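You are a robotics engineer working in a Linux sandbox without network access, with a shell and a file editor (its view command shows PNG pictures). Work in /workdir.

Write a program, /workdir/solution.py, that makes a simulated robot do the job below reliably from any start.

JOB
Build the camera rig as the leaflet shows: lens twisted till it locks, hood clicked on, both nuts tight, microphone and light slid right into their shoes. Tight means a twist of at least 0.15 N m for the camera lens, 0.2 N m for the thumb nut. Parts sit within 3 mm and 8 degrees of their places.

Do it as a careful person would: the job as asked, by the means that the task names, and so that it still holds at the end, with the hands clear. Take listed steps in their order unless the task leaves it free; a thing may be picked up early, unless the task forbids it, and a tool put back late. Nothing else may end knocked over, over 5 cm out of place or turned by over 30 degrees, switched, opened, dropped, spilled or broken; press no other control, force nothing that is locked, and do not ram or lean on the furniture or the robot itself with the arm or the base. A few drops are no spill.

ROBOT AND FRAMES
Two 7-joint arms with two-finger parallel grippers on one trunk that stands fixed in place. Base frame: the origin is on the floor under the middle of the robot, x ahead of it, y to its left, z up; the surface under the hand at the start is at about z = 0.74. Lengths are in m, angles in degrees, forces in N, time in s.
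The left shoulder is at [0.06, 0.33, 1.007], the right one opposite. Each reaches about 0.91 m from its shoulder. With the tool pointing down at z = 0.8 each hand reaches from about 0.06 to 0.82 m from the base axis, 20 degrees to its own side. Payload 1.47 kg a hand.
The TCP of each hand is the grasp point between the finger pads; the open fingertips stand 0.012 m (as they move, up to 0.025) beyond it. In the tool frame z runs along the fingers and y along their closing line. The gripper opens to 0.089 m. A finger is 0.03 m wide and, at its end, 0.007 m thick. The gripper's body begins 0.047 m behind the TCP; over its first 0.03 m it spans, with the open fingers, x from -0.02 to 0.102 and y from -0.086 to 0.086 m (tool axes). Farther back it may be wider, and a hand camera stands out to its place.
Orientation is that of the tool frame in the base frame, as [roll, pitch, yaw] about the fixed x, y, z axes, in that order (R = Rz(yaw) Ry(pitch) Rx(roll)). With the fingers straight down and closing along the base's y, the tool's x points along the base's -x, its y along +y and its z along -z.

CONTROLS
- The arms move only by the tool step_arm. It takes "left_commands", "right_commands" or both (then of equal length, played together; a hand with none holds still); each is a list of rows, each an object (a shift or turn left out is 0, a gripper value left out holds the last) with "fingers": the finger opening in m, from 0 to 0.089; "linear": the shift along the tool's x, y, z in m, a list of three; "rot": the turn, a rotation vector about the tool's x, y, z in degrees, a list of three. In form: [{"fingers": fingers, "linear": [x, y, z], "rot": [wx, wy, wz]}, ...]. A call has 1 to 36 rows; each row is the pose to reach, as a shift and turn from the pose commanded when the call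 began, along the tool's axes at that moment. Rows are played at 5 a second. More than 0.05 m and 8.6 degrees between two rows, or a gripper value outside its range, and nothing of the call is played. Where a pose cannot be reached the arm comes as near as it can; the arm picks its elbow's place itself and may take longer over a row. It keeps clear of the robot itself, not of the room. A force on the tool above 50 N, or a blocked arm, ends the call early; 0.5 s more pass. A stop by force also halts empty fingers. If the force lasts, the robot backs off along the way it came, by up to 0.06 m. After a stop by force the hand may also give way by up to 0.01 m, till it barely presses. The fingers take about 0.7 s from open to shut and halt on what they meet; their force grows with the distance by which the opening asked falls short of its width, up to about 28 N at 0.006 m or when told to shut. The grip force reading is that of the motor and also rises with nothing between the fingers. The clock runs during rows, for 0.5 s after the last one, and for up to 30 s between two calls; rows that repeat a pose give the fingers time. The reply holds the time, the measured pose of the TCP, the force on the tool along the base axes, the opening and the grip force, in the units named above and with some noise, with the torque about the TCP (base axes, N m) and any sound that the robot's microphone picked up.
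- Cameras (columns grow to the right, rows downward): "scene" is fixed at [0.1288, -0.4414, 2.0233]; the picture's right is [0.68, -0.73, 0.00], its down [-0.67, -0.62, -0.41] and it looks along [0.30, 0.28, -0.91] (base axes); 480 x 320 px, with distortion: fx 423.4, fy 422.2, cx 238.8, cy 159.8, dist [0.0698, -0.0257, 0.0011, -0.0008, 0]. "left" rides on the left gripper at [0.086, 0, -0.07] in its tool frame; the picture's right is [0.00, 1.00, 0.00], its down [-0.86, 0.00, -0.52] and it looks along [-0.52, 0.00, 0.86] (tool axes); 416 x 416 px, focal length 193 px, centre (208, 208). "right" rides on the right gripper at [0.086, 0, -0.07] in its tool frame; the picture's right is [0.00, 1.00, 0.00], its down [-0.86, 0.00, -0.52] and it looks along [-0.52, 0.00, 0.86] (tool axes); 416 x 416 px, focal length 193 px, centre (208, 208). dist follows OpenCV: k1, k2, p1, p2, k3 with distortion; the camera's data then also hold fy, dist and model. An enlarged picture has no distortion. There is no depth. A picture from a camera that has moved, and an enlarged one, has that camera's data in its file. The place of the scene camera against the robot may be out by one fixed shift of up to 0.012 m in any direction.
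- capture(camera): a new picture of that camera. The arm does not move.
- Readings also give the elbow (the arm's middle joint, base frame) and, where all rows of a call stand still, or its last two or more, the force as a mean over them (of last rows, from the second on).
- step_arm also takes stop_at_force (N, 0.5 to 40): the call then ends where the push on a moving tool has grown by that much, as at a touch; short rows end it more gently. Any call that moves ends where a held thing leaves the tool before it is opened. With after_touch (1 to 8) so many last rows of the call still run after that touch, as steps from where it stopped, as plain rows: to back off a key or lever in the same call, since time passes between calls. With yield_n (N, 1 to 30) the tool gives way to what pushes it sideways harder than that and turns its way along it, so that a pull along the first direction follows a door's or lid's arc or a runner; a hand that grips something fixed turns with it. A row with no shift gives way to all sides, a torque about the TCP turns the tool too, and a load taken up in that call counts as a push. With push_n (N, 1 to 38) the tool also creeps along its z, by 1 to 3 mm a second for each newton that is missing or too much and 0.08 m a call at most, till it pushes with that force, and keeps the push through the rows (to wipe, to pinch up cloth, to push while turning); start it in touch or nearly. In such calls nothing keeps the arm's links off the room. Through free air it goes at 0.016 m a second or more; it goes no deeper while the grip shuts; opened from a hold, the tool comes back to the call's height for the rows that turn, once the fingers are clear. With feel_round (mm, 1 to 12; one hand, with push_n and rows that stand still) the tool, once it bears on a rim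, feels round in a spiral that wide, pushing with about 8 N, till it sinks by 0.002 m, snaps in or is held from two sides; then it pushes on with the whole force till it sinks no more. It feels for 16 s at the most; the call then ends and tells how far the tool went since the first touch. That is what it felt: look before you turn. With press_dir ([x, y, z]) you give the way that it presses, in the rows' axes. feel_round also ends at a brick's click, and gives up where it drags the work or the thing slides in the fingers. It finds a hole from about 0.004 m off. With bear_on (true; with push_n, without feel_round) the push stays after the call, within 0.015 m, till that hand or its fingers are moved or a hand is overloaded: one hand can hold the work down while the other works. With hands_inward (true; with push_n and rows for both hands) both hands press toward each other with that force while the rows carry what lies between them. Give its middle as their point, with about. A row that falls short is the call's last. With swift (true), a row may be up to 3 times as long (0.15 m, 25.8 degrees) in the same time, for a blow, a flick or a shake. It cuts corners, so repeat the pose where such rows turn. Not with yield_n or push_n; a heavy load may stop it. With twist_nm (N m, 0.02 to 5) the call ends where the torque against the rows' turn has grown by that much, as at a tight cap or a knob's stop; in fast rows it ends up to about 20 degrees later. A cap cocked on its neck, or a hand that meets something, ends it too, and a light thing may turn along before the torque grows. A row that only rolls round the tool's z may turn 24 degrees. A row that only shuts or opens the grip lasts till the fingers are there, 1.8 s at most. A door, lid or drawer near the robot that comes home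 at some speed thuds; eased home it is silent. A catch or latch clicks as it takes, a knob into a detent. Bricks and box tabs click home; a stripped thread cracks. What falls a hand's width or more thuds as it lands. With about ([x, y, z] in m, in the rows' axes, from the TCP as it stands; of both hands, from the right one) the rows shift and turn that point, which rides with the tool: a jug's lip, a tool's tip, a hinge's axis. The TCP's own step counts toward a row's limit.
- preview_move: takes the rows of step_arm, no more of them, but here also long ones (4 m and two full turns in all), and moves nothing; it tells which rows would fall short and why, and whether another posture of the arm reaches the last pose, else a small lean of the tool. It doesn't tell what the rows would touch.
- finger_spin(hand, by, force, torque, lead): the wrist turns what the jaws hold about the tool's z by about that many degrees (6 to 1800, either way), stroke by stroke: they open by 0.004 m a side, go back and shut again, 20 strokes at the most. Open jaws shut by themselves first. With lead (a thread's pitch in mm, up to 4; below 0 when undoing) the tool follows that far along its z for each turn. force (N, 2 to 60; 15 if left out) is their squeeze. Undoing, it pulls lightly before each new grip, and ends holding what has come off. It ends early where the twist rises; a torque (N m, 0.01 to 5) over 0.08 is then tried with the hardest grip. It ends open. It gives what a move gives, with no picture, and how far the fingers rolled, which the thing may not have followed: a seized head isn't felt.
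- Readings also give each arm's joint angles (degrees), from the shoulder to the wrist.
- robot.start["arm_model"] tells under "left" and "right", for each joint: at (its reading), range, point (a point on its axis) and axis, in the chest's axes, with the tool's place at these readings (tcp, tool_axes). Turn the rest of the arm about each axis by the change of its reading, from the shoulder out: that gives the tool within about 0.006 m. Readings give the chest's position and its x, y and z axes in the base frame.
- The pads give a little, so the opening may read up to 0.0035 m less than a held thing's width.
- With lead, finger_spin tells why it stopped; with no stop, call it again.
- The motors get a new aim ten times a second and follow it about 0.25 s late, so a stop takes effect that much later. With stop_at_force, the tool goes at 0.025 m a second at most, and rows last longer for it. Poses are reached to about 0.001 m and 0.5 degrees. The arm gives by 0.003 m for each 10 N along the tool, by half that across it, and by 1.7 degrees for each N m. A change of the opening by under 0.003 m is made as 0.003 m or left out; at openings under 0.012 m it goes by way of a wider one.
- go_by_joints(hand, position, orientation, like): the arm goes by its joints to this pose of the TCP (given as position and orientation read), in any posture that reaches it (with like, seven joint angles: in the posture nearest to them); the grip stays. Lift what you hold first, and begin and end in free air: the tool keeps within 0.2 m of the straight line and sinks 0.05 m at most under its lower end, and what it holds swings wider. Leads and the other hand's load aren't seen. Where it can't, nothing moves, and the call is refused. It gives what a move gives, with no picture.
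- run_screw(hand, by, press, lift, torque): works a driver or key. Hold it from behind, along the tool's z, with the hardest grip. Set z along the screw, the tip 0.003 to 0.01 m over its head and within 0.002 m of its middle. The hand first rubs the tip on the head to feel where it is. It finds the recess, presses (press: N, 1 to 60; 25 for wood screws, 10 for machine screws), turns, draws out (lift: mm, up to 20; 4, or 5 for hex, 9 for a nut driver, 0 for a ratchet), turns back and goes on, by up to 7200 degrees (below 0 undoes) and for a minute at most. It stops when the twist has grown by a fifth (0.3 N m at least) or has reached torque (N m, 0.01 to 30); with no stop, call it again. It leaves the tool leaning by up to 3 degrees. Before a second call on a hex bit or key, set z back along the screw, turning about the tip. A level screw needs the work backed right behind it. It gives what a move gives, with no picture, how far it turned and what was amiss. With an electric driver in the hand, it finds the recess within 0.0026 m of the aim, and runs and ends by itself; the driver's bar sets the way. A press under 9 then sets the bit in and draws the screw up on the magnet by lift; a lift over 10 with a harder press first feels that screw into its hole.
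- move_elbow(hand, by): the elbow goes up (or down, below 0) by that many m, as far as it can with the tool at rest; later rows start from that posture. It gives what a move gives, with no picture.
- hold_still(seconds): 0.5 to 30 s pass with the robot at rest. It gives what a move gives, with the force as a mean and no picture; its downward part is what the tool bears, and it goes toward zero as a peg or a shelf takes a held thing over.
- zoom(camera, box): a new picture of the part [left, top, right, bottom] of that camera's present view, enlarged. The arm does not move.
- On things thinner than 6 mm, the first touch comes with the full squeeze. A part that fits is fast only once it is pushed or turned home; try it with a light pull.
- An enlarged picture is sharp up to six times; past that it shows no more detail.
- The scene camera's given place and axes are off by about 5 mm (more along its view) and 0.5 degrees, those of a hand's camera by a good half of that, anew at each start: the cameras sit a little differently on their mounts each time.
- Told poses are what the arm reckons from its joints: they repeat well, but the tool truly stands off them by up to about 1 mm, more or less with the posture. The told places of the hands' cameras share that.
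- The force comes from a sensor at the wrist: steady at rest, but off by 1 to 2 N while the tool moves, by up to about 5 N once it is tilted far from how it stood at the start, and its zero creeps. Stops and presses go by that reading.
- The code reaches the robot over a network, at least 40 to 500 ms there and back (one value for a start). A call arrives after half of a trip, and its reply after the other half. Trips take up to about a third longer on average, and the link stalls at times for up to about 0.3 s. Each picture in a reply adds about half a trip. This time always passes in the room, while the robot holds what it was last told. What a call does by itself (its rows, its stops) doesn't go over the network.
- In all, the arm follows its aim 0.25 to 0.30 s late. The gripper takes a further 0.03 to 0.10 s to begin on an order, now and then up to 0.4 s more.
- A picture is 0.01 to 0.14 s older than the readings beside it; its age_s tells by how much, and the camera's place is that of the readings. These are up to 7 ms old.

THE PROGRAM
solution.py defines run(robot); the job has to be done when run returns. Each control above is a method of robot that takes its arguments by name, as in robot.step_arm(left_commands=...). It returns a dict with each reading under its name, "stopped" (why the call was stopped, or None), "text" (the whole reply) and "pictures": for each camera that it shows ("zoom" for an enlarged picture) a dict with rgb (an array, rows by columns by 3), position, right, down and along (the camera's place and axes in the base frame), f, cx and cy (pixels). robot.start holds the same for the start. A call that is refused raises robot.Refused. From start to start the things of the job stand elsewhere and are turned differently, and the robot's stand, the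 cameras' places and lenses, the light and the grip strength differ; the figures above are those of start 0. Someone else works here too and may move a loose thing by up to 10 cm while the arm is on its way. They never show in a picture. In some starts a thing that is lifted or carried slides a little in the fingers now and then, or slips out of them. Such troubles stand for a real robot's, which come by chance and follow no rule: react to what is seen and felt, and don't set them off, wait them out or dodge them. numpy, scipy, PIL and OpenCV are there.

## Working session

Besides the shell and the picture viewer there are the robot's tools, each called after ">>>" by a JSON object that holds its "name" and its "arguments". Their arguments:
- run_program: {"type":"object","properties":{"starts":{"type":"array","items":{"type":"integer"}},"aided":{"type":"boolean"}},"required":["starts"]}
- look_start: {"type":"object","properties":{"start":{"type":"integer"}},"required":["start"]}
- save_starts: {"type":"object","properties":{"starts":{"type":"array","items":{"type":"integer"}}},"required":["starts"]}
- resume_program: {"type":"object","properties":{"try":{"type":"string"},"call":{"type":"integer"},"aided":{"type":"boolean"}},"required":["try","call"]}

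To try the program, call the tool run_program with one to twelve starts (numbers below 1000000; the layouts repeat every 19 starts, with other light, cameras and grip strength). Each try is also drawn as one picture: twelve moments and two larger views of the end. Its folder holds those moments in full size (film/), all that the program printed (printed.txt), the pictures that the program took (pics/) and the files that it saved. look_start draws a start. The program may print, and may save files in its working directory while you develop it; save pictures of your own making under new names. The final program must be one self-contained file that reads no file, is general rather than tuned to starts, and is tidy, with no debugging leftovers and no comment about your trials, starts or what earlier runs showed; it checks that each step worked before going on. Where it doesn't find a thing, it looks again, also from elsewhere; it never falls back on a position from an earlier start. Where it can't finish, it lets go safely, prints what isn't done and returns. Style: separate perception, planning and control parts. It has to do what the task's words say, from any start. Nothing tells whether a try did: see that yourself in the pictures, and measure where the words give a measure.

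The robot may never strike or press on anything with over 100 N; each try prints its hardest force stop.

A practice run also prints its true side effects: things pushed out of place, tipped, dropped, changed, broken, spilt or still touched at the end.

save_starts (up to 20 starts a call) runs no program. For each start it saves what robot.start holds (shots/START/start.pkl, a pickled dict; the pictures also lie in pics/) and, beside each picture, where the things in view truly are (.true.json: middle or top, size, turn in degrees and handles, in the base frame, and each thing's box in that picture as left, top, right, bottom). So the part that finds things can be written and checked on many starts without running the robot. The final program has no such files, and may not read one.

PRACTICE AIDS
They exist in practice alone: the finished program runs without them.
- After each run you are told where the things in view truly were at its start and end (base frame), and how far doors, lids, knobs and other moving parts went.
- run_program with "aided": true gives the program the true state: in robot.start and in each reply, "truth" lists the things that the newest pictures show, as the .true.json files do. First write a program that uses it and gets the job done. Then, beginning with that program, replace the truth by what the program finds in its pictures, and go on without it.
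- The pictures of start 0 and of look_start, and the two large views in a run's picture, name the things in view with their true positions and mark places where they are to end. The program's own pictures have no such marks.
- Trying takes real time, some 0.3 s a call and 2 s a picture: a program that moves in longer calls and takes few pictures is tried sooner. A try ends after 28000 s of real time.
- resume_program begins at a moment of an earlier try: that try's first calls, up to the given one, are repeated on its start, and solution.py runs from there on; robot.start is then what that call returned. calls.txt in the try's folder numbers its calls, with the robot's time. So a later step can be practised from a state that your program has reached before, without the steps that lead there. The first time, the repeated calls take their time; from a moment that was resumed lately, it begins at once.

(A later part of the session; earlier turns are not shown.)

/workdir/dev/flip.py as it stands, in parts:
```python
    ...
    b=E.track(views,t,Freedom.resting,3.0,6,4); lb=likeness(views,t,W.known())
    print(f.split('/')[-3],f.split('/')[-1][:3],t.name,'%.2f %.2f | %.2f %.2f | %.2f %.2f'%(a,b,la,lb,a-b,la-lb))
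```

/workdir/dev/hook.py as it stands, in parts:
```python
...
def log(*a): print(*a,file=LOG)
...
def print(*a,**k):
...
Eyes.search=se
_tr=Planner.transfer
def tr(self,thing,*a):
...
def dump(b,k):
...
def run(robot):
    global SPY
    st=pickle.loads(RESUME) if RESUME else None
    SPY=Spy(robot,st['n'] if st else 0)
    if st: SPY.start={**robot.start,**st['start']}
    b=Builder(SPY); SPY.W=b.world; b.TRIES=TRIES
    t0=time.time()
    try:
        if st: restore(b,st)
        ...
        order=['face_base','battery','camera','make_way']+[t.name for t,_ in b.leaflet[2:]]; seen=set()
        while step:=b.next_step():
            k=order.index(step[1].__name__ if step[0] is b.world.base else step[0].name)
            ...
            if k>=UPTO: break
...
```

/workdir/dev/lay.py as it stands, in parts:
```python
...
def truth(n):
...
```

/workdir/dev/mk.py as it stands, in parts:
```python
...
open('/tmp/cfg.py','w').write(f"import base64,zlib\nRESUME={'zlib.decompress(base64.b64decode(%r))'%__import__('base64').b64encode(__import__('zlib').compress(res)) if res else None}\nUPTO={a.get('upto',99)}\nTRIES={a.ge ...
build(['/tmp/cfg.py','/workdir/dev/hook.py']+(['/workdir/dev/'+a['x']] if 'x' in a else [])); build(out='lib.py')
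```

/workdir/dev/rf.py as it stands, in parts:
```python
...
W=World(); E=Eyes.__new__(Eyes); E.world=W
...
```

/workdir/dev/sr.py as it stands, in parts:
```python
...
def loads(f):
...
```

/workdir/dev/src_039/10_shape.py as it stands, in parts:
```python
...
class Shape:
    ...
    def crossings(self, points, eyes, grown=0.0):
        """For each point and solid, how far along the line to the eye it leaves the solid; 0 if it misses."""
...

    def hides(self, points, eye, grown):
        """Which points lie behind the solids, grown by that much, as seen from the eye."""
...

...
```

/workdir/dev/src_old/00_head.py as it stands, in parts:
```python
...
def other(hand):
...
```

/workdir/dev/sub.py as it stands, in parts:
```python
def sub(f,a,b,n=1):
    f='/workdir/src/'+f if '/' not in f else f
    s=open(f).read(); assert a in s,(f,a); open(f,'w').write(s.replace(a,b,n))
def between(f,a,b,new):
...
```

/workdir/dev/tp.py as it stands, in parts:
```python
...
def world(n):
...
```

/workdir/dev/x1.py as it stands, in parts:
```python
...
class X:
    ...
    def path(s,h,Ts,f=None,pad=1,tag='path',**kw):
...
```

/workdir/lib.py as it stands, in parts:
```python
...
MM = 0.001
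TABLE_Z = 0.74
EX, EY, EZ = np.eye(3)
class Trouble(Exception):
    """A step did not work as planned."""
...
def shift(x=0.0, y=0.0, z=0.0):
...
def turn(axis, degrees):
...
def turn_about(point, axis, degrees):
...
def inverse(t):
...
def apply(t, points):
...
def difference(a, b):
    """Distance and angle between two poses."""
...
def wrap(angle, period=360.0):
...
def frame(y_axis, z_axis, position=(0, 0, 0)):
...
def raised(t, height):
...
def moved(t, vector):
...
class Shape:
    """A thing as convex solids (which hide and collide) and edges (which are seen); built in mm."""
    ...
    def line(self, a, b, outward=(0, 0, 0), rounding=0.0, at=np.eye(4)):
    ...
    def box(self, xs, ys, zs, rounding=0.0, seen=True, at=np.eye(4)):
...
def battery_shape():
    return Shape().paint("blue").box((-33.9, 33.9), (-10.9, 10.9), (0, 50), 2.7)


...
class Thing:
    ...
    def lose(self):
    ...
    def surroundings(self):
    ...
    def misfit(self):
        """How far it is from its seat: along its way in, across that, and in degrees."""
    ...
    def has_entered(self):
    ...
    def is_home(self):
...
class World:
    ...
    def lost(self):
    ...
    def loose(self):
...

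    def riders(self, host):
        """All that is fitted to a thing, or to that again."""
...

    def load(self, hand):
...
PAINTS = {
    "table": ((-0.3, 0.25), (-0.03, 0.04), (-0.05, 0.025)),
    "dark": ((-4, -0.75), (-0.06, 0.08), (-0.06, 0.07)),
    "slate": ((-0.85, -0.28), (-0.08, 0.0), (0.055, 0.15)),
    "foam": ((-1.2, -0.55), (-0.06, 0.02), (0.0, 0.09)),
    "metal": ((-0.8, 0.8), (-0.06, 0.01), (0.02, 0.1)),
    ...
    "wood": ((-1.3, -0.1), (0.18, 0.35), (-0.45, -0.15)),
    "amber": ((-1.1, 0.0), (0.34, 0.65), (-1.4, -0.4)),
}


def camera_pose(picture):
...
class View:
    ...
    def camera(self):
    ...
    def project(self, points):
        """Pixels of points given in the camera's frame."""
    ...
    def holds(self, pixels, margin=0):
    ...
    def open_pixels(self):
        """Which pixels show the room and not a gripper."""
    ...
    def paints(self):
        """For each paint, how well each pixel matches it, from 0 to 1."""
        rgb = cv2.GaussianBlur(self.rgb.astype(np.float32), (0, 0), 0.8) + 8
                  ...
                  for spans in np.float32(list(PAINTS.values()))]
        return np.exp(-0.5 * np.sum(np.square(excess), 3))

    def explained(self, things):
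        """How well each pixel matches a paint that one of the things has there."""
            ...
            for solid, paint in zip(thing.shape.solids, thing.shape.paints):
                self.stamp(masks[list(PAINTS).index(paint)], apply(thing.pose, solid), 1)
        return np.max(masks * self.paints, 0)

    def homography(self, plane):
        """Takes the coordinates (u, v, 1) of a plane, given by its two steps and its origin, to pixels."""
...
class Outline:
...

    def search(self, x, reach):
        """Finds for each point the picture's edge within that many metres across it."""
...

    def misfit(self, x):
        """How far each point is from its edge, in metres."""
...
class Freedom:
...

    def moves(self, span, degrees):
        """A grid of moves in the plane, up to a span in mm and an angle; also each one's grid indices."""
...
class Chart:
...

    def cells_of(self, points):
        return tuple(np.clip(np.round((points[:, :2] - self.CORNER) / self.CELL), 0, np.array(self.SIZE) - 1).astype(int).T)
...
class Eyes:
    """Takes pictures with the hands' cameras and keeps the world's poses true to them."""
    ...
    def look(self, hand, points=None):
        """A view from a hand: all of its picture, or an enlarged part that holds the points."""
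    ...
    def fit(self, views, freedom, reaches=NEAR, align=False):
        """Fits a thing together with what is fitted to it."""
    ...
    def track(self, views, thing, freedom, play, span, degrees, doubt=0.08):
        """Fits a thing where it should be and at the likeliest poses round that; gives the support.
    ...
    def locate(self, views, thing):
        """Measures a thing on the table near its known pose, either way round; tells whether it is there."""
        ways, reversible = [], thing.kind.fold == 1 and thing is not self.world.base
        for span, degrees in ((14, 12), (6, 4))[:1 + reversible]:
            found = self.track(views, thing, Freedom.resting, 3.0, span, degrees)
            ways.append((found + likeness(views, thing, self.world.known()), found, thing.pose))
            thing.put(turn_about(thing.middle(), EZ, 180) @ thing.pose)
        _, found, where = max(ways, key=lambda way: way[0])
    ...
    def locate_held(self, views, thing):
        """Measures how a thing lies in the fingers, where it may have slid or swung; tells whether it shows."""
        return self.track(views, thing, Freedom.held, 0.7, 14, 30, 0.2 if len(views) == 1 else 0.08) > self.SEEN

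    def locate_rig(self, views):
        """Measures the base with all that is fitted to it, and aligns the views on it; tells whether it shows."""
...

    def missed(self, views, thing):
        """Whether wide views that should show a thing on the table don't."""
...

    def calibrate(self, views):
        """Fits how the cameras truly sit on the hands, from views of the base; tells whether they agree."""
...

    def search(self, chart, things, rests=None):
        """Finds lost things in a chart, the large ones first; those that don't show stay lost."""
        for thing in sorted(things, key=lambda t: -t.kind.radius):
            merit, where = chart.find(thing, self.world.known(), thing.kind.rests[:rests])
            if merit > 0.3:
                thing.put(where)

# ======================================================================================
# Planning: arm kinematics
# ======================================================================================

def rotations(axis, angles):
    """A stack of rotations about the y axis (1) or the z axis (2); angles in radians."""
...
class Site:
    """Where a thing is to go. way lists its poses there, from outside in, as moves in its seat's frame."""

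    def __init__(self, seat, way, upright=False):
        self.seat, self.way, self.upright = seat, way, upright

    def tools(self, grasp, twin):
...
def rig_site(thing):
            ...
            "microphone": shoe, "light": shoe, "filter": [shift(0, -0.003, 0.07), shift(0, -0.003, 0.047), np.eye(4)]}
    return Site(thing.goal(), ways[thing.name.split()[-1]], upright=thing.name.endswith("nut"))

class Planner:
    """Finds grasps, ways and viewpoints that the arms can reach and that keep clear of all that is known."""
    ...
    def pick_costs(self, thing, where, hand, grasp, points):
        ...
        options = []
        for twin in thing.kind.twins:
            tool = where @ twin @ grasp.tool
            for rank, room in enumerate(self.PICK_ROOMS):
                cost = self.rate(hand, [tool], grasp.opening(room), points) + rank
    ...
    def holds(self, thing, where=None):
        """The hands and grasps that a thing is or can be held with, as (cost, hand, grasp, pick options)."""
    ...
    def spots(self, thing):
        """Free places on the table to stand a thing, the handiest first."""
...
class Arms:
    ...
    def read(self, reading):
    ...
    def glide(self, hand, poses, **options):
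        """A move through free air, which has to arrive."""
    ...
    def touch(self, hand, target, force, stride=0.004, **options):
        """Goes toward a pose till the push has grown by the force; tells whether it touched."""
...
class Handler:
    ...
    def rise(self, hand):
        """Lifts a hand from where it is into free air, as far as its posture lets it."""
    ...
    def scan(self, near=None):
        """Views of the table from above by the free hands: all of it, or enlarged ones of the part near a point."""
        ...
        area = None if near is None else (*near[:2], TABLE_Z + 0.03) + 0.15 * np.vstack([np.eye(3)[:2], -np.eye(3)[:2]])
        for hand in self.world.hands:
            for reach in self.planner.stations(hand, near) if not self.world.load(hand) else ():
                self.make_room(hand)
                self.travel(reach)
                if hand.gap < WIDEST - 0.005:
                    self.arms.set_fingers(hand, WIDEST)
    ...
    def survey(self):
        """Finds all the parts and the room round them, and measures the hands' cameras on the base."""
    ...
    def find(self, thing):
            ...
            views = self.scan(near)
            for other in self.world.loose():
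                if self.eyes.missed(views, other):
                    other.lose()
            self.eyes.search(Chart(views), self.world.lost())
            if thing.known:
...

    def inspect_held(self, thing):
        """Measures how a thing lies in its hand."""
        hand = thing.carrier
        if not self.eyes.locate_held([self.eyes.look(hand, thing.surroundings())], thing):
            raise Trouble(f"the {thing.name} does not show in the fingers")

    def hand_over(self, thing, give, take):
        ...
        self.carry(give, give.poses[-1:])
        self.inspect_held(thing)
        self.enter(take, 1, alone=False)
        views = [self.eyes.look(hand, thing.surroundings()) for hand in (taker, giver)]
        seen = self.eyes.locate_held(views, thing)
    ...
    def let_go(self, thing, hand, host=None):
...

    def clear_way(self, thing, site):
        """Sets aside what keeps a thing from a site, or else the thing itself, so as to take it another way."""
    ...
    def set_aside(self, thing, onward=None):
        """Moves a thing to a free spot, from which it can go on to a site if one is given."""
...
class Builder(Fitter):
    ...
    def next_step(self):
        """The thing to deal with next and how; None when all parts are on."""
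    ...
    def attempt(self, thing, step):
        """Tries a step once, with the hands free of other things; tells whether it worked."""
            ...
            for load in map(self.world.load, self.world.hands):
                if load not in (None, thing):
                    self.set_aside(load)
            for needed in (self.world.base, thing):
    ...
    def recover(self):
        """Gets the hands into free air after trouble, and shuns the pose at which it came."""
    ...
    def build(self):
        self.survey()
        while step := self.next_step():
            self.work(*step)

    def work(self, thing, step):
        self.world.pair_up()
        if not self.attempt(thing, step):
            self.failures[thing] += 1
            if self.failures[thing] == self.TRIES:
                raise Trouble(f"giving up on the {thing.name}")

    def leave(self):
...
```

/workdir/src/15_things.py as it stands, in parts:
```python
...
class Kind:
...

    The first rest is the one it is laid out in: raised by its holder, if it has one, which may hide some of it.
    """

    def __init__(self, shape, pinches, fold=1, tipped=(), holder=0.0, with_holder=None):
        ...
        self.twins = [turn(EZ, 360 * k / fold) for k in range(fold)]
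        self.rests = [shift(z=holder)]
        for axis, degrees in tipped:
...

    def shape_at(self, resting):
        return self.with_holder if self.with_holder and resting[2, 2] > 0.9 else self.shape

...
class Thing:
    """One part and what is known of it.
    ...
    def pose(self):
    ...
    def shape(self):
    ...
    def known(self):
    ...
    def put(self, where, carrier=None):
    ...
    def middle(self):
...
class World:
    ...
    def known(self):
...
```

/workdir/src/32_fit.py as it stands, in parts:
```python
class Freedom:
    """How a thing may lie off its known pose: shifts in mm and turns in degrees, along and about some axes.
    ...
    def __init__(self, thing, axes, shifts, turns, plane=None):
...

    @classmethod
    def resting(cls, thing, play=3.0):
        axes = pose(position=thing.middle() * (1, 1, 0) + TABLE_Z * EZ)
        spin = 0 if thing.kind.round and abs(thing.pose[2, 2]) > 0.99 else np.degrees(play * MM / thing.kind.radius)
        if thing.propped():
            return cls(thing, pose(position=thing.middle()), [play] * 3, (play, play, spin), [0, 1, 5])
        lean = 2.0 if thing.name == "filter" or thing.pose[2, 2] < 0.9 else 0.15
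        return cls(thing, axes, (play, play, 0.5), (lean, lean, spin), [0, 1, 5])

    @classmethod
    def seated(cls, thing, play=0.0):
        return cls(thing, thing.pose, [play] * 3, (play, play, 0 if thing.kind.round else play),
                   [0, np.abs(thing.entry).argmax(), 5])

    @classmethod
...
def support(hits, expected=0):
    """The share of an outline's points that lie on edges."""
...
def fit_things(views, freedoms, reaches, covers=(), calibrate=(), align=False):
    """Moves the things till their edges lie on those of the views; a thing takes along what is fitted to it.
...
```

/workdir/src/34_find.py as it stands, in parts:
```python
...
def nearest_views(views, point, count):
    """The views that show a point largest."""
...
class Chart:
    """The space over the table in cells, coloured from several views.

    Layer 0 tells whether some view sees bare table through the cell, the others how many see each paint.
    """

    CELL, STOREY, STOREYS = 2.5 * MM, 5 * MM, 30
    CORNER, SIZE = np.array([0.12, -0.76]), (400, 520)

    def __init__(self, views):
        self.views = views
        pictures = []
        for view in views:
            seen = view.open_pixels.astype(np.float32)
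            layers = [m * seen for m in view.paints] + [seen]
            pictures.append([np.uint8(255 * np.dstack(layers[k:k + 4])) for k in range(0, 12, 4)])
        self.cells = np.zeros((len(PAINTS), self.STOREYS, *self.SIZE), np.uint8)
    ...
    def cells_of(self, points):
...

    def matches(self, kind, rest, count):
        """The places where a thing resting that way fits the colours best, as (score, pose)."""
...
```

```bash
cd /workdir && cat > /tmp/e.py <<'E'
import sys; sys.path.insert(0,'/workdir/dev')
from sub import *
between('15_things.py','        self.rests = [shift(z=holder)]','    def shape_at','''        self.rests = [shift(z=holder)] + [self.lying(turn(axis, degrees)) for axis, degrees in tipped]
        self.leanings = [self.lying(turn(EX, tilt) @ turn(EZ, spin)) for tilt in range(0, 181, 18)
                         for spin in np.arange(0, 1 if self.round else 360 / fold, 18 / max(np.sin(np.radians(tilt)), 0.05))]

    def lying(self, attitude):
        rest = attitude @ shift(*-self.middle)
        return raised(rest, -apply(rest, self.cloud)[:, 2].min())

''')
sub('15_things.py','''    The first rest is the one it is laid out in: raised by its holder, if it has one, which may hide some of it.
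''','''    The first rest is the one it is laid out in: raised by its holder, if it has one, which may hide some of it.
    The leanings are all attitudes, some degrees apart, for when it lies on other things.
''')
sub('15_things.py','''        return self.with_holder if self.with_holder and resting[2, 2] > 0.9 else self.shape''','''        in_holder = resting[2, 2] > 0.97 and (resting[2, 3] + 0.004) % TABLE_Z < 0.012
        return self.with_holder if self.with_holder and in_holder else self.shape''')
sub('34_find.py','''    Layer 0 tells whether some view sees bare table through the cell, the others how many see each paint.
''','''    Layer 0 tells whether some view sees the table or a known thing through the cell, the others how many
    views see each paint that the known things don't explain.
''')
sub('34_find.py','5 * MM, 30','5 * MM, 36')
sub('34_find.py','''    def __init__(self, views):
        self.views = views
''','''    def __init__(self, views, known=()):
        self.views = views
''')
sub('34_find.py','''            seen = view.open_pixels.astype(np.float32)
            layers = [m * seen for m in view.paints] + [seen]
''','''            explained = view.explained(known)
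            layers = [np.maximum(view.paints[0], explained), *(view.paints[1:] * (1 - 0.7 * explained)), 1]
            layers = [layer * view.open_pixels for layer in layers]
''')
between('34_find.py','    def matches(self','    def XXXX' if 0 else None,'''    def matches(self, kind, rest, count, near=None):
        """The places where a thing lying that way fits the colours best, as (score, pose).

        They are sought all over the table's top, or else at all heights near a point.
        """
        stencil, edge = self.stencil(kind, rest), 52
        storeys = np.clip(np.round(stencil[:, 2] / self.STOREY), 0, self.STOREYS - 1).astype(int)
        paints, low, high, stride, lifts = stencil[:, 3].astype(int), np.array((edge, edge)), np.array(self.SIZE) - edge, 1, 1
        if near is not None:
            low, high = np.clip(np.ravel(self.cells_of(near[None])) + [[-40], [40]], (low, low + 2), (high - 2, high))
            stride, lifts = 2, min(self.STOREYS - storeys.max(), 24)
        upright = abs(rest[2, 2]) > 0.99
        period = 180 if kind.fold == 2 and upright else 360
        turns = 1 if kind.round and upright else int(max(36, kind.radius / (1.6 * MM)) * period / 360 / stride)
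        found = []
        for yaw in np.arange(turns) * period / turns:
            steps = np.clip(np.round(stencil[:, :2] @ turn(EZ, yaw)[:2, :2].T / self.CELL), -edge, edge).astype(int)
            sums = np.zeros((2, lifts, *-((low - high) // stride)), np.uint16)
            for paint, k, (i, j), (m, n) in zip(paints, storeys, low + steps, high + steps):
                sums[min(paint, 1)] += self.cells[paint, k:k + lifts, i:m:stride, j:n:stride]
            score = sums[0].astype(np.float32) * sums[1] / (255 ** 2 * np.sum(paints == 0) * np.sum(paints > 0))
            for _ in range(count):
                k, i, j = np.unravel_index(score.argmax(), score.shape)
                place = (*self.CORNER + (low + stride * np.array((i, j))) * self.CELL, TABLE_Z + k * self.STOREY)
                found.append((score.max(), np.array(place), yaw))
                score[:, max(i - 10, 0):i + 11, max(j - 10, 0):j + 11] = 0
        best = []
        for score, place, yaw in sorted(found, key=lambda f: -f[0]):
            if all(np.linalg.norm(place - b[1]) > 0.02 or abs(wrap(yaw - b[2], period)) > 50 for b in best):
                best.append((score, place, yaw))
                if len(best) == count:
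                    break
        centring = shift(*-apply(rest, kind.middle)[:2]) @ rest
        return [(score, shift(*place) @ turn(EZ, yaw) @ centring) for score, place, yaw in best]

    def find(self, thing, others, rests, near=None):
        """Looks for a thing apart from the others; gives the best merit and pose."""
        def fits_in(where):
            cloud = apply(where, thing.kind.cloud[::5])
            return sum(other.shape.holds(apply(inverse(other.pose), cloud)).mean() for other in others) < 0.1

        candidates = [(score * (1 if rest is thing.kind.rests[0] else 0.9), where) for rest in rests
                      for score, where in self.matches(thing.kind, rest, 14 if near is None else 3, near)]
        candidates.sort(key=lambda c: -c[0])
        trial, best = Thing(thing.name, thing.kind), (0.0, None)
        for score, where in itertools.islice((c for c in candidates if fits_in(c[1])), 30):
            trial.put(where)
            views = nearest_views(self.views, trial.middle(), 4)
            if views and score > max(best[0], 0.2):
                if near is not None:
                    fit_things(views, [Freedom.propped(trial, 10)], (9, 7, 5, 4), others)
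                hits = fit_things(views, [Freedom.resting(trial, 5)], (7, 5, 3, 2, 2)[2 * (near is not None):], others)[trial]
                if fits_in(trial.pose):
                    best = max(best, (score * support(hits), trial.pose), key=lambda b: b[0])
        return best
''')
sub('10_shape.py','    def hides(self','''    def holds(self, points):
        """Which points lie well inside the solids."""
        return self.crossings(points, points + MM * EZ, -MM).any(1)

    def hides(self''')
between('32_fit.py','''    @classmethod
    def resting''','''    @classmethod
    def seated''','''    @classmethod
    def resting(cls, thing, play=3.0):
        if thing.propped():
            return cls.propped(thing, play)
        axes = pose(position=thing.middle() * (1, 1, 0) + TABLE_Z * EZ)
        spin = 0 if thing.kind.round and abs(thing.pose[2, 2]) > 0.99 else np.degrees(play * MM / thing.kind.radius)
        lean = 2.0 if thing.name == "filter" or thing.pose[2, 2] < 0.9 else 0.15
        return cls(thing, axes, (play, play, 0.5), (lean, lean, spin), [0, 1, 5])

    @classmethod
    def propped(cls, thing, play):
        return cls(thing, pose(position=thing.middle()), [play] * 3, [play] * 3, [0, 1, 5])

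''')
E
python3 /tmp/e.py; python3 build.py; cd dev;  python3 - <<'E'
from sr import *
for f in ['039_start13/fit/582','039_start11/fit/073','039_start2/fit/452','041_start18/fit/098','041_start17/fit/213']:
    d,views=loads('/workdir/runs/%s_search.pkl'%f)
    t=W.things[d['thing']]; t0=time.time(); c=Chart(views,W.known()); t1=time.time(); near=t.middle()
    r=c.find(t,W.known(),t.kind.rests); t.local=r[1]; a=t.middle(); t2=time.time()
    q=c.find(t,W.known(),t.kind.leanings,near); t.local=q[1] if q[1] is not None else t.local
    print(f,t.name,'%.2f %.2f'%(r[0],q[0]),a*1000,t.middle()*1000,'%.1f %.1f %.1f'%(t1-t0,t2-t1,time.time()-t2), difference(r[1],t.local))
E
```

```text
039_start13/fit/582 light 0.51 0.49 [475.9 -60.  751.4] [475.9 -60.7 751.6] 1.0 1.8 8.8 (np.float64(0.0007661907873150076), np.float64(7.089514525763805))
039_start11/fit/073 battery 0.73 0.74 [ 744.5 -383.2  751. ] [ 744.2 -383.2  751.3] 1.0 0.3 4.1 (np.float64(0.04998831036554328), np.float64(179.7106705370872))
039_start2/fit/452 left nut 0.73 0.03 [743.7  19.8 752.7] [679.4  47.7 864. ] 1.1 0.3 0.4 (np.float64(0.13839696037604143), np.float64(161.01250859413125))
041_start18/fit/098 camera 0.72 0.61 [547.9  -8.7 765.3] [548.   -8.6 765.1] 1.0 0.9 11.0 (np.float64(0.00044529556313400244), np.float64(0.5439045380060743))
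041_start17/fit/213 hood 0.84 0.69 [ 431.2 -339.3  748.9] [ 431.1 -339.4  746.7] 1.0 0.2 0.8 (np.float64(0.019610973256788178), np.float64(179.40085835713492))
```

```bash
cd /workdir && ls runs/039_start11/ov | head -20; grep -h "battery" runs/039_start11/log.txt runs/039_start12/log.txt | grep -i "tilt 1\|true\|plan" | cut -c1-200 | head -20; cd dev; python3 - <<'E'
import pickle,glob
for r in ('039_start11','039_start12'):
    for f in sorted(glob.glob('/workdir/runs/%s/fit/*.pkl'%r))[::14]:
        d=pickle.load(open(f,'rb')); print(f[-28:],[(u['yaw'],u.get('tilt')) for k,u in d['truth'] if k=='battery'][:1],end='; ')
    print()
E
```

```text
051_locate_battery.jpg
053_locate_battery.jpg
057_locate_held_battery.jpg
076_locate_battery.jpg
078_locate_battery.jpg
084_locate_battery.jpg
086_locate_battery.jpg
090_locate_held_battery.jpg
099_locate_battery.jpg
104_locate_battery.jpg
106_locate_battery.jpg
112_locate_held_battery.jpg
116_locate_held_battery.jpg
122_locate_held_battery.jpg
130_locate_held_battery.jpg
134_locate_held_battery.jpg
140_misplacement_battery.jpg
146_locate_camera.jpg
148_locate_camera.jpg
154_locate_held_camera.jpg
       plan battery [('right', 'tilt 15', 'tcp', array([-4.38,  0.  , 50.35]), 'gap 40'), ('right', 'tilt 15', 'tcp', array([-4.38,  0.  , 50.35]), 'gap 31')] False
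       plan battery None None
## battery: the battery lies otherwise than planned
       plan battery None None
       plan battery [('left', 'tilt 1', 'tcp', array([ 0.  , 10.92, 34.  ]), 'gap 86'), ('right', 'tilt 0', 'tcp', array([ 0.  ,  0.  , 50.92]), 'gap 31')] True
       locate_held battery moved 0.9 mm 0.7 deg [0.96] err[-0.9  0.8  0.1] TILT 51 true 129
       locate_held battery moved 0.8 mm 0.8 deg [0.91] err[-0.6  1.   1. ] TILT 50 true 129
       locate_held battery moved 1.2 mm 0.8 deg [0.92] err[-1.2  0.5  1.3] TILT 51 true 129
       locate_held battery moved 0.6 mm 0.7 deg [0.9] err[0.4 0.8 1.2] TILT 0 true 179
       locate_held battery moved 0.3 mm 0.5 deg [0.96] err[0.4 1.1 1.7] TILT 0 true 180
       misplacement battery moved 0.0 mm 0.0 deg [np.float64(0.91), np.float64(0.7), np.float64(0.9)] err[-0.   1.9  1.7] TILT 0 true 180
       plan battery [('right', 'tilt 0', 'tcp', array([ 0.  ,  0.  , 44.92]), 'gap 86'), ('right', 'tilt 0', 'tcp', array([ 0.  ,  0.  , 44.92]), 'gap 77')] False
       plan battery [('right', 'tilt 1', 'tcp', array([ 0.  , 10.92, 34.  ]), 'gap 86'), ('left', 'tilt 0', 'tcp', array([ 0.  ,  0.  , 50.92]), 'gap 31')] True
       locate_held battery moved 3.5 mm 3.8 deg [1.0] err[ 0.2 -0.5 -0.1] TILT 47 true 133
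       locate_held battery moved 0.6 mm 0.3 deg [1.0] err[ 0.6 -0.2 -0.9] TILT 47 true 133
       locate_held battery moved 0.6 mm 0.7 deg [1.0] err[ 0.3 -1.  -0.9] TILT 48 true 133
       locate_held battery moved 0.4 mm 0.4 deg [0.98] err[ 1.  -0.9  0.5] TILT 0 true 179
       locate_held battery moved 0.2 mm 0.1 deg [0.97] err[ 0.9 -0.8  0. ] TILT 0 true 180
       misplacement battery moved 0.0 mm 0.0 deg [np.float64(0.99), np.float64(0.4), np.float64(1.4)] err[ 0.4 -1.2  0.4] TILT 0 true 180
       STALE battery  [-7.17  1.48 -0.64] tilt 180
9_start11/fit/051_locate.pkl [(-21.0, 0)]; rt11/fit/122_locate_held.pkl [(-180.0, 129)]; rt11/fit/176_locate_held.pkl [(89.0, 180)]; art11/fit/223_locate_rig.pkl [(89.0, 180)]; 9_start11/fit/304_locate.pkl [(88.0, 180)]; rt11/fit/352_locate_held.pkl [(88.0, 180)]; 9_start11/fit/399_locate.pkl [(88.0, 180)]; 9_start11/fit/470_search.pkl [(88.0, 180)]; art11/fit/518_locate_rig.pkl [(88.0, 180)]; 9_start11/fit/577_locate.pkl [(88.0, 180)]; 
9_start12/fit/051_locate.pkl [(-175.0, 0)]; t12/fit/116_misplacement.pkl [(98.0, 180)]; rt12/fit/173_locate_held.pkl [(98.0, 180)]; rt12/fit/236_locate_held.pkl [(98.0, 180)]; 9_start12/fit/299_locate.pkl [(98.0, 180)]; art12/fit/344_locate_rig.pkl [(98.0, 180)]; rt12/fit/397_locate_held.pkl [(98.0, 180)]; art12/fit/468_locate_rig.pkl [(97.0, 180)]; rt12/fit/523_locate_held.pkl [(97.0, 180)]; 
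```

```bash
cd /workdir/dev; python3 - <<'E'
from sr import *
ims=[]
for f in ['039_start11/fit/051_locate','039_start11/fit/078_locate','039_start11/fit/104_locate','039_start11/fit/116_locate_held','039_start11/fit/134_locate_held','039_start12/fit/053_locate','041_start18/fit/321_locate','041_start0/fit/073_locate_seated','041_start16/fit/*_locate_seated']:
    g=sorted(glob.glob('/workdir/runs/%s.pkl'%f))
    if not g: print('no',f); continue
    d,views=load(g[0]); t=W.things['battery']
    for v in views:
        seen=apply(inverse(v.camera),t.middle()); c=v.project(seen); r=0.055*v.f/seen[2]; s=150/r
        M=np.array([[s,0,150-s*c[0]],[0,s,150-s*c[1]]])
        ims.append(cv2.warpAffine((255*(v.rgb/255.)**0.75).astype(np.uint8),M,(300,300),flags=cv2.INTER_CUBIC))
ims=(ims+[ims[0]*0]*12)[:12]
cv2.imwrite('/workdir/pics/m.png',np.vstack([np.hstack(ims[:6]),np.hstack(ims[6:])])[...,::-1])
E
ls /workdir/pics | head -80 | tr '\n' ' '
```

```text
no 041_start0/fit/073_locate_seated
m.png m0.png m1.png m2.png 
```

View /workdir/pics/m.png

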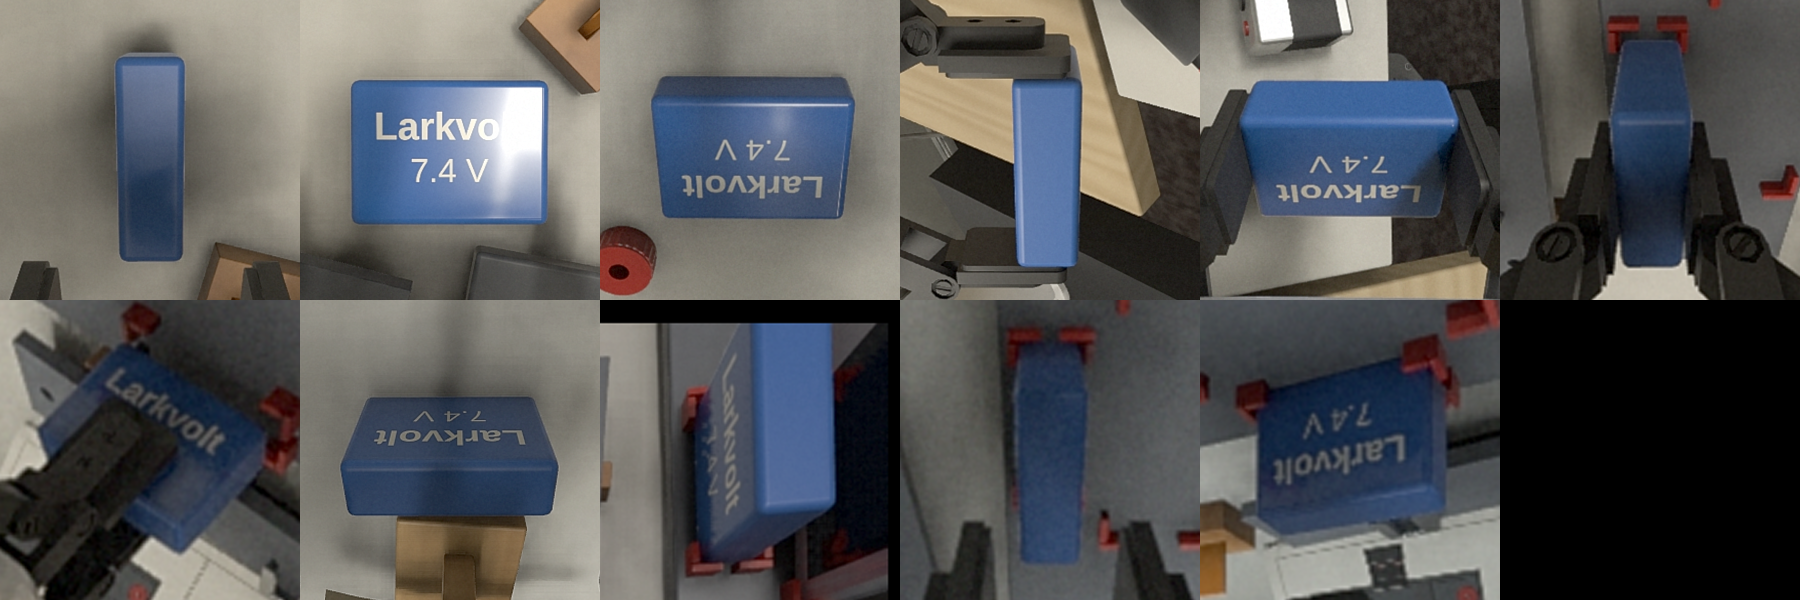

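```bash
cd /workdir/dev; python3 - <<'E'
from sr import *
ims=[]
for f in ['039_start11/fit/078_locate','039_start11/fit/104_locate','041_start18/fit/321_locate']:
    d,views=load('/workdir/runs/%s.pkl'%f); t=W.things['battery']; E.sup=[]
    if d['thing']=='battery': E.locate(views,t)
    v=views[0]; side=np.sign(apply(inverse(t.pose),v.camera[:3,3])[1])
    H=v.homography((t.pose[:3,0]*MM/6*-side,-t.pose[:3,2]*MM/6,apply(t.pose,(side*0.04,side*0.0109,0.055))))
    im=cv2.warpPerspective(v.rgb,H,(480,360),flags=cv2.INTER_LINEAR|cv2.WARP_INVERSE_MAP)
    for x in range(0,480,60): cv2.line(im,(x,0),(x,360),(0,255,0),1)
    for y in range(30,360,60): cv2.line(im,(0,y),(480,y),(0,255,0),1)
    ims.append(im)
cv2.imwrite('/workdir/pics/m.png',np.hstack(ims)[...,::-1])
E
```

```text
(no output)
```

View /workdir/pics/m.png

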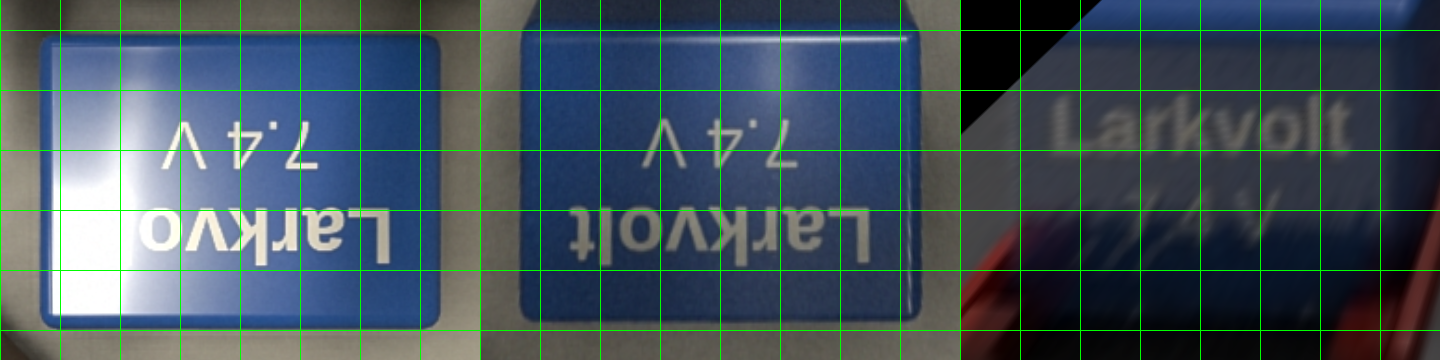

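```bash
cd /workdir && cat > /tmp/e.py <<'E'
import sys,re; sys.path.insert(0,'/workdir/dev')
from sub import *
sub('15_things.py','''    return Shape().paint("blue").box((-33.9, 33.9), (-10.9, 10.9), (0, 50), 2.7)
''','''    s = Shape().paint("blue").box((-33.9, 33.9), (-10.9, 10.9), (0, 50), 2.7).paint("print")
    return s.box((-25, 25), (-11, 11), (29.5, 37.5), seen=False)
''')
sub('30_vision.py','''(-1.4, -0.4)),
}
''','''(-1.4, -0.4)),
}
LAYERS = [*PAINTS, "print"]
''')
sub('30_vision.py','''"""For each paint, how well each pixel matches it, from 0 to 1."""''','''"""How well each pixel matches each paint, from 0 to 1; print is told by its many edges."""''')
sub('30_vision.py','''        return np.exp(-0.5 * np.sum(np.square(excess), 3))
''','''        busy = np.minimum(2 * cv2.GaussianBlur(np.max(self.edge_maps, 0), (0, 0), 3), 1)
        return np.array([*np.exp(-0.5 * np.sum(np.square(excess), 3)), busy])
''')
for f in ('30_vision.py','32_fit.py','34_find.py'):
    s=open('/workdir/src/'+f).read().replace('list(PAINTS).index','LAYERS.index'); open('/workdir/src/'+f,'w').write(s)
between('34_find.py','''        self.views = views
''','    def cells_of','''        self.views, pictures = views, []
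        for view in views:
            explained = view.explained(known)
            layers = [np.maximum(view.paints[0], explained), *(view.paints[1:] * (1 - 0.7 * explained)), 1]
            pictures.append([np.uint8(255 * layer * view.open_pixels) for layer in layers])
        self.cells = np.zeros((len(LAYERS), self.STOREYS, *self.SIZE), np.uint8)
        for k in range(self.STOREYS):
            plane = self.CELL * EY, self.CELL * EX, np.array([*self.CORNER, TABLE_Z + k * self.STOREY])
            total = np.zeros((len(LAYERS) + 1, *self.SIZE), np.uint16)
            for view, layers in zip(views, pictures):
                warped = np.array([cv2.warpPerspective(layer, view.homography(plane), self.SIZE[::-1],
                                                       flags=cv2.INTER_LINEAR | cv2.WARP_INVERSE_MAP) for layer in layers])
                total += warped
                np.maximum(self.cells[0, k], warped[0], out=self.cells[0, k])
            self.cells[1:, k] = np.float32(255) * total[1:-1] / np.maximum(total[-1], 300)

''')
between('15_things.py','        self.leanings =','    def lying','''        farthest = max([abs(degrees) for _, degrees in tipped], default=0)
        self.leanings = [self.lying(turn(EX, tilt) @ turn(EZ, spin)) for tilt in range(0, farthest + 18, 18)
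                         for spin in np.arange(0, 1 if self.round else 360 / fold, 18 / max(np.sin(np.radians(tilt)), 0.05))]
        self.two_ended = self.round and farthest == 90

    def alike(self, where):
        """The poses that are all the same as one; what is alike at both ends may be taken either way once it is tipped."""
        ends = (0, 180) if self.two_ended and where[2, 2] < 0.7 else (0,)
        return [where @ turn_about(self.middle, EX, end) @ twin for end in ends for twin in self.twins]

''')
sub('45_plan.py','''        for twin in thing.kind.twins:
            tool = where @ twin @ grasp.tool
''','''        for tool in [alike @ grasp.tool for alike in thing.kind.alike(where)]:
'''.replace('[alike @ grasp.tool for alike in thing.kind.alike(where)]','np.array(thing.kind.alike(where)) @ grasp.tool'))
sub('36_eyes.py','''        ways, reversible = [], thing.kind.fold == 1 and thing is not self.world.base
''','''        ways, standing = [], np.abs(thing.pose[2, :3]).argmax()
        reversible = thing.kind.fold == 1 or thing.kind.fold == 2 and standing < 2
''')
sub('36_eyes.py','thing.put(turn_about(thing.middle(), EZ, 180) @ thing.pose)','thing.put(turn_about(thing.middle(), thing.pose[:3, standing], 180) @ thing.pose)')
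between('36_eyes.py','    def search(',None,'''    def search(self, chart, things, rests=None):
        """Finds lost things in a chart, the large ones first; those that don't show stay lost."""
        for thing in sorted(things, key=lambda t: -t.kind.radius):
            found = [chart.find(thing, self.world.known(), thing.kind.rests[:rests])]
            if found[0][0] < 0.65 and thing.last_seen is not None:
                found.append(chart.find(thing, self.world.known(), thing.kind.leanings, thing.last_seen))
            merit, where = max(found, key=lambda f: f[0])
            if merit > 0.3:
                thing.put(where)
                if thing.host and thing.has_entered():
                    thing.put(where, thing.host)
''')
sub('70_handle.py','self.eyes.search(Chart(views), self.world.lost())','self.eyes.search(Chart(views, self.world.known()), self.world.lost())')
E
python3 /tmp/e.py; python3 build.py; cd dev;  python3 - <<'E'
from sr import *
for f in ['039_start13/fit/582','039_start11/fit/073','039_start12/fit/073','039_start2/fit/452']:
    d,views=loads('/workdir/runs/%s_search.pkl'%f)
    t=W.things[d['thing']]; t0=time.time(); c=Chart(views,W.known()); t1=time.time(); near=t.middle()
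    r=c.find(t,W.known(),t.kind.rests); t.local=r[1]; a=t.middle(); t2=time.time()
    print(f,t.name,'%.2f'%r[0],a*1000,t.pose[:3,2],'%.1f %.1f'%(t1-t0,t2-t1))
import lib
_l=lib.likeness
def lk(*a):
    r=_l(*a); E.sup.append('L%.2f'%r); return r
lib.likeness=lk
for f in sorted(glob.glob('/workdir/runs/039_start1[12]/fit/*_locate.pkl')):
    d,views=load(f)
    if d['thing']=='battery':
        t=W.things['battery']; b=t.pose; E.sup=[]; E.locate(views,t); print(f[-30:],E.sup,difference(b,t.pose)[1].round(),t.pose[:3,2])
E
```

```text
039_start13/fit/582 light 0.51 [475.9 -60.  751.4] [ 1. -0.  0.] 3.0 2.3
039_start11/fit/073 battery 0.69 [ 744.2 -383.2  751.1] [ 0.2 -1.  -0. ] 3.1 0.5
039_start12/fit/073 battery 0.72 [ 493.7 -298.7  751.1] [ 0.1 -1.  -0. ] 3.1 0.3
039_start2/fit/452 left nut 0.73 [743.7  19.8 752.7] [-0.4  0.9 -0.1] 3.2 0.4
039_start11/fit/051_locate.pkl [1.0, 'L1.00'] 0.0 [-0.  0.  1.]
039_start11/fit/053_locate.pkl [1.0, 'L0.67'] 0.0 [-0.  0.  1.]
039_start11/fit/076_locate.pkl [1.0, 'L0.69', 1.0, 'L0.79'] 180.0 [ 0.2 -1.  -0. ]
039_start11/fit/078_locate.pkl [1.0, 'L0.75', 1.0, 'L0.80'] 180.0 [ 0.2 -1.   0. ]
039_start11/fit/084_locate.pkl [0.99, 'L0.83', 0.99, 'L0.94'] 180.0 [ 0.2 -1.  -0. ]
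039_start11/fit/086_locate.pkl [1.0, 'L0.72', 1.0, 'L0.80'] 180.0 [ 0.2 -1.  -0. ]
039_start11/fit/099_locate.pkl [1.0, 'L0.78', 1.0, 'L0.90'] 180.0 [-0.  1. -0.]
039_start11/fit/104_locate.pkl [1.0, 'L0.86', 1.0, 'L0.97'] 180.0 [-0.  1. -0.]
039_start11/fit/106_locate.pkl [1.0, 'L0.83', 1.0, 'L0.93'] 180.0 [-0.  1. -0.]
039_start12/fit/051_locate.pkl [1.0, 'L0.99'] 0.0 [-0.  0.  1.]
039_start12/fit/053_locate.pkl [1.0, 'L0.98'] 0.0 [-0.  0.  1.]
039_start12/fit/076_locate.pkl [1.0, 'L0.87', 1.0, 'L0.97'] 180.0 [ 0.1 -1.  -0. ]
039_start12/fit/078_locate.pkl [1.0, 'L0.85', 1.0, 'L0.95'] 180.0 [ 0.1 -1.  -0. ]
```

```bash
cd /workdir && cat > /tmp/e.py <<'E'
import sys,re; sys.path.insert(0,'/workdir/dev')
from sub import *
between('36_eyes.py','    def missed(','    def calibrate','''    def review(self, views):
        """Notes which things, of those that some views should show well, are no longer where they were left."""
        base = self.world.base
        near = nearest_views(views, base.middle(), 4)
        if base.known and len(near) > 1 and not self.locate_rig(near):
            base.lose()
        for thing in self.world.movable():
            near, here = nearest_views(views, thing.middle(), 3), thing.pose
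            if len(near) < 2:
                continue
            hits = self.fit(near, (Freedom.seated if thing.fitted else Freedom.resting)(thing, 1.5), (2.5, 2))[None]
            shifted = thing.fitted and not thing.is_home()
            thing.put(here, thing.carrier)
            if len(hits) > 60 and (shifted or support(hits) < 0.45):
                thing.lose()

''')
sub('15_things.py','''    def riders(self''','''    def movable(self):
        """The parts that a knock could shift: loose ones, and fitted ones that nothing holds fast."""
        held_by = {"lens": "lens", "hood": "hood", "camera": "bar", "grip": "bar", "bar": "left nut", "nut": "bar"}
        fast = [t for t in self.known() for name, holder in held_by.items() if t.name.endswith(name) and self.things[holder].done]
        return [t for t in self.known() if t.host and (t.carrier is None or t.done and t not in fast)]

    def riders(self''')
between('70_handle.py','            for other in self.world.loose():\n                if self.eyes.missed','            self.eyes.search(Chart(views, self','''            self.eyes.review(views)
''')
sub('70_handle.py','''            self.inspect_held(thing)
            if np.all(np.less(difference(inverse(thing.local), place.grasp.tool), (0.008, 12))):
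''','''            self.inspect_held(thing, site.exact)
            if np.all(np.less(difference(inverse(thing.local), place.grasp.tool), (0.008, 12))):
''')
sub('70_handle.py','''    def inspect_held(self, thing):
        """Measures how a thing lies in its hand."""
        hand = thing.carrier
        if not self.eyes.locate_held([self.eyes.look(hand, thing.surroundings())], thing):
''','''    def inspect_held(self, thing, needed=True):
        """Measures how a thing lies in its hand."""
        hand = thing.carrier
        if not self.eyes.locate_held([self.eyes.look(hand, thing.surroundings())], thing) and needed:
''')
sub('45_plan.py','''    """Where a thing is to go. way lists its poses there, from outside in, as moves in its seat's frame."""

    def __init__(self, seat, way, upright=False):
        self.seat, self.way, self.upright = seat, way, upright
''','''    """Where a thing is to go. way lists its poses there, from outside in, as moves in its seat's frame."""

    def __init__(self, seat, way, exact=False, upright=False):
        self.seat, self.way, self.exact, self.upright = seat, way, exact, upright
''')
sub('45_plan.py','ways[thing.name.split()[-1]], upright=','ways[thing.name.split()[-1]], True, upright=')
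sub('36_eyes.py','''        return self.track(views, thing, Freedom.held, 0.7, 14, 30, 0.2 if len(views) == 1 else 0.08) > self.SEEN
''','''        doubt = 0.2 if len(views) == 1 else 0.08
        return (self.track(views, thing, Freedom.held, 0.7, 14, 30, doubt) > self.SEEN
                or self.track(views, thing, Freedom.askew, 3.0, 6, 8, doubt) > self.SEEN + 0.1)
''')
sub('32_fit.py','''    def moves(self''','''    @classmethod
    def askew(cls, thing, play):
        return cls(thing, thing.carrier.pose, [play / 2] * 3, [play] * 3, [0, 2, 5])

    def moves(self''')
sub('80_job.py','''                if load not in (None, thing):
''','''                if load and (load is not thing or self.failures[thing] % 3 == 2):
''')
sub('80_job.py','''        self.survey()
        while step := self.next_step():
            self.work(*step)
''','''        self.survey()
        while step := self.next_step() or self.inspect():
            self.work(*step)

    def inspect(self):
        """Looks the finished rig over; gives the step that has to be done again, if any."""
        self.eyes.review(self.scan(self.world.base.middle()))
        self.failures.update(thing for thing, _ in self.leaflet if not thing.done)
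        return self.next_step()
''')
sub('80_job.py','''        if not self.attempt(thing, step):
            self.failures[thing] += 1
            if self.failures[thing] == self.TRIES:
                raise Trouble(f"giving up on the {thing.name}")
''','''        if self.failures[thing] >= self.TRIES:
            raise Trouble(f"giving up on the {thing.name}")
        if not self.attempt(thing, step):
            self.failures[thing] += 1
''')
sub('80_job.py','''        for hand in self.world.hands:
            with contextlib.suppress(Trouble):
                if self.world.load(hand):
                    self.set_aside(self.world.load(hand))
''','''        for hand, way in itertools.product(self.world.hands, (self.set_aside, self.set_aside, self.put_down)):
            try:
                if self.world.load(hand):
                    way(self.world.load(hand))
            except Trouble:
                self.recover()
''')
sub('70_handle.py','''    def clear_way(self''','''    def put_down(self, thing):
        """Lowers a held thing onto free table in the attitude that it has, and lets go."""
        hand = thing.carrier
        self.rise(hand)
        for spot in self.planner.spots(thing)[:1]:
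            self.arms.glide(hand, [moved(hand.aim, (*spot - thing.middle()[:2], 0))])
        self.arms.touch(hand, raised(hand.aim, TABLE_Z - 0.005 - thing.cloud()[:, 2].min()), 6, 0.005)
        self.let_go(thing, hand)
        thing.lose()

    def clear_way(self''')
sub('/workdir/dev/hook.py','while step:=b.next_step():','while step:=b.next_step() or b.inspect():')
sub('/workdir/dev/hook.py','_tr=Planner.transfer','''_rv=Eyes.review; _fit=Eyes.fit
def fit2(self,views,fr,*a,**k):
    r=_fit(self,views,fr,*a,**k)
    if sys._getframe(1).f_code.co_name=='review':
        t=fr.thing; h=r[None]; REV.append('%s %d %.2f%s'%(t.name,len(h),support(h),(np.array(t.misfit())*(1000,1000,1)).round(1) if t.fitted else ''))
    return r
REV=[]
def rv(self,views):
    REV.clear(); W=SPY.W; os.makedirs('fit',exist_ok=True)
    tru=[u for n in sorted(SPY.truth) if n>SPY.n-26 for u in SPY.truth[n]]
    pickle.dump(dict(name='review',thing=(W.lost()+[W.base])[0].name,views=[(cv2.imencode('.png',v.rgb)[1],v.told,v.f,v.centre,v.hand.name) for v in views],grippers=[[(at) for _,at in v.grippers] for v in views],
        hands=[(h.pose,h.gap,h.mount,h.flaw) for h in W.hands],things={n:(getattr(t.carrier,'name',None),t.local,t.found,t.width) for n,t in W.things.items()},truth=tru,clutter=W.clutter,bare=W.bare),open('fit/%03d_review.pkl'%SPY.n,'wb'))
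    a=set(W.lost()); _rv(self,views); log('       review','; '.join(REV))
    if set(W.lost())-a: print('review lost',[t.name for t in set(W.lost())-a])
Eyes.review=rv; Eyes.fit=fit2
_tr=Planner.transfer''')
E
python3 /tmp/e.py; python3 dev/mk.py tries=5 x=x5.py && python3 -c "import ast;ast.parse(open('solution.py').read())"; python3 -m pyflakes lib.py 2>/dev/null | head
```

```text
(no output)
```

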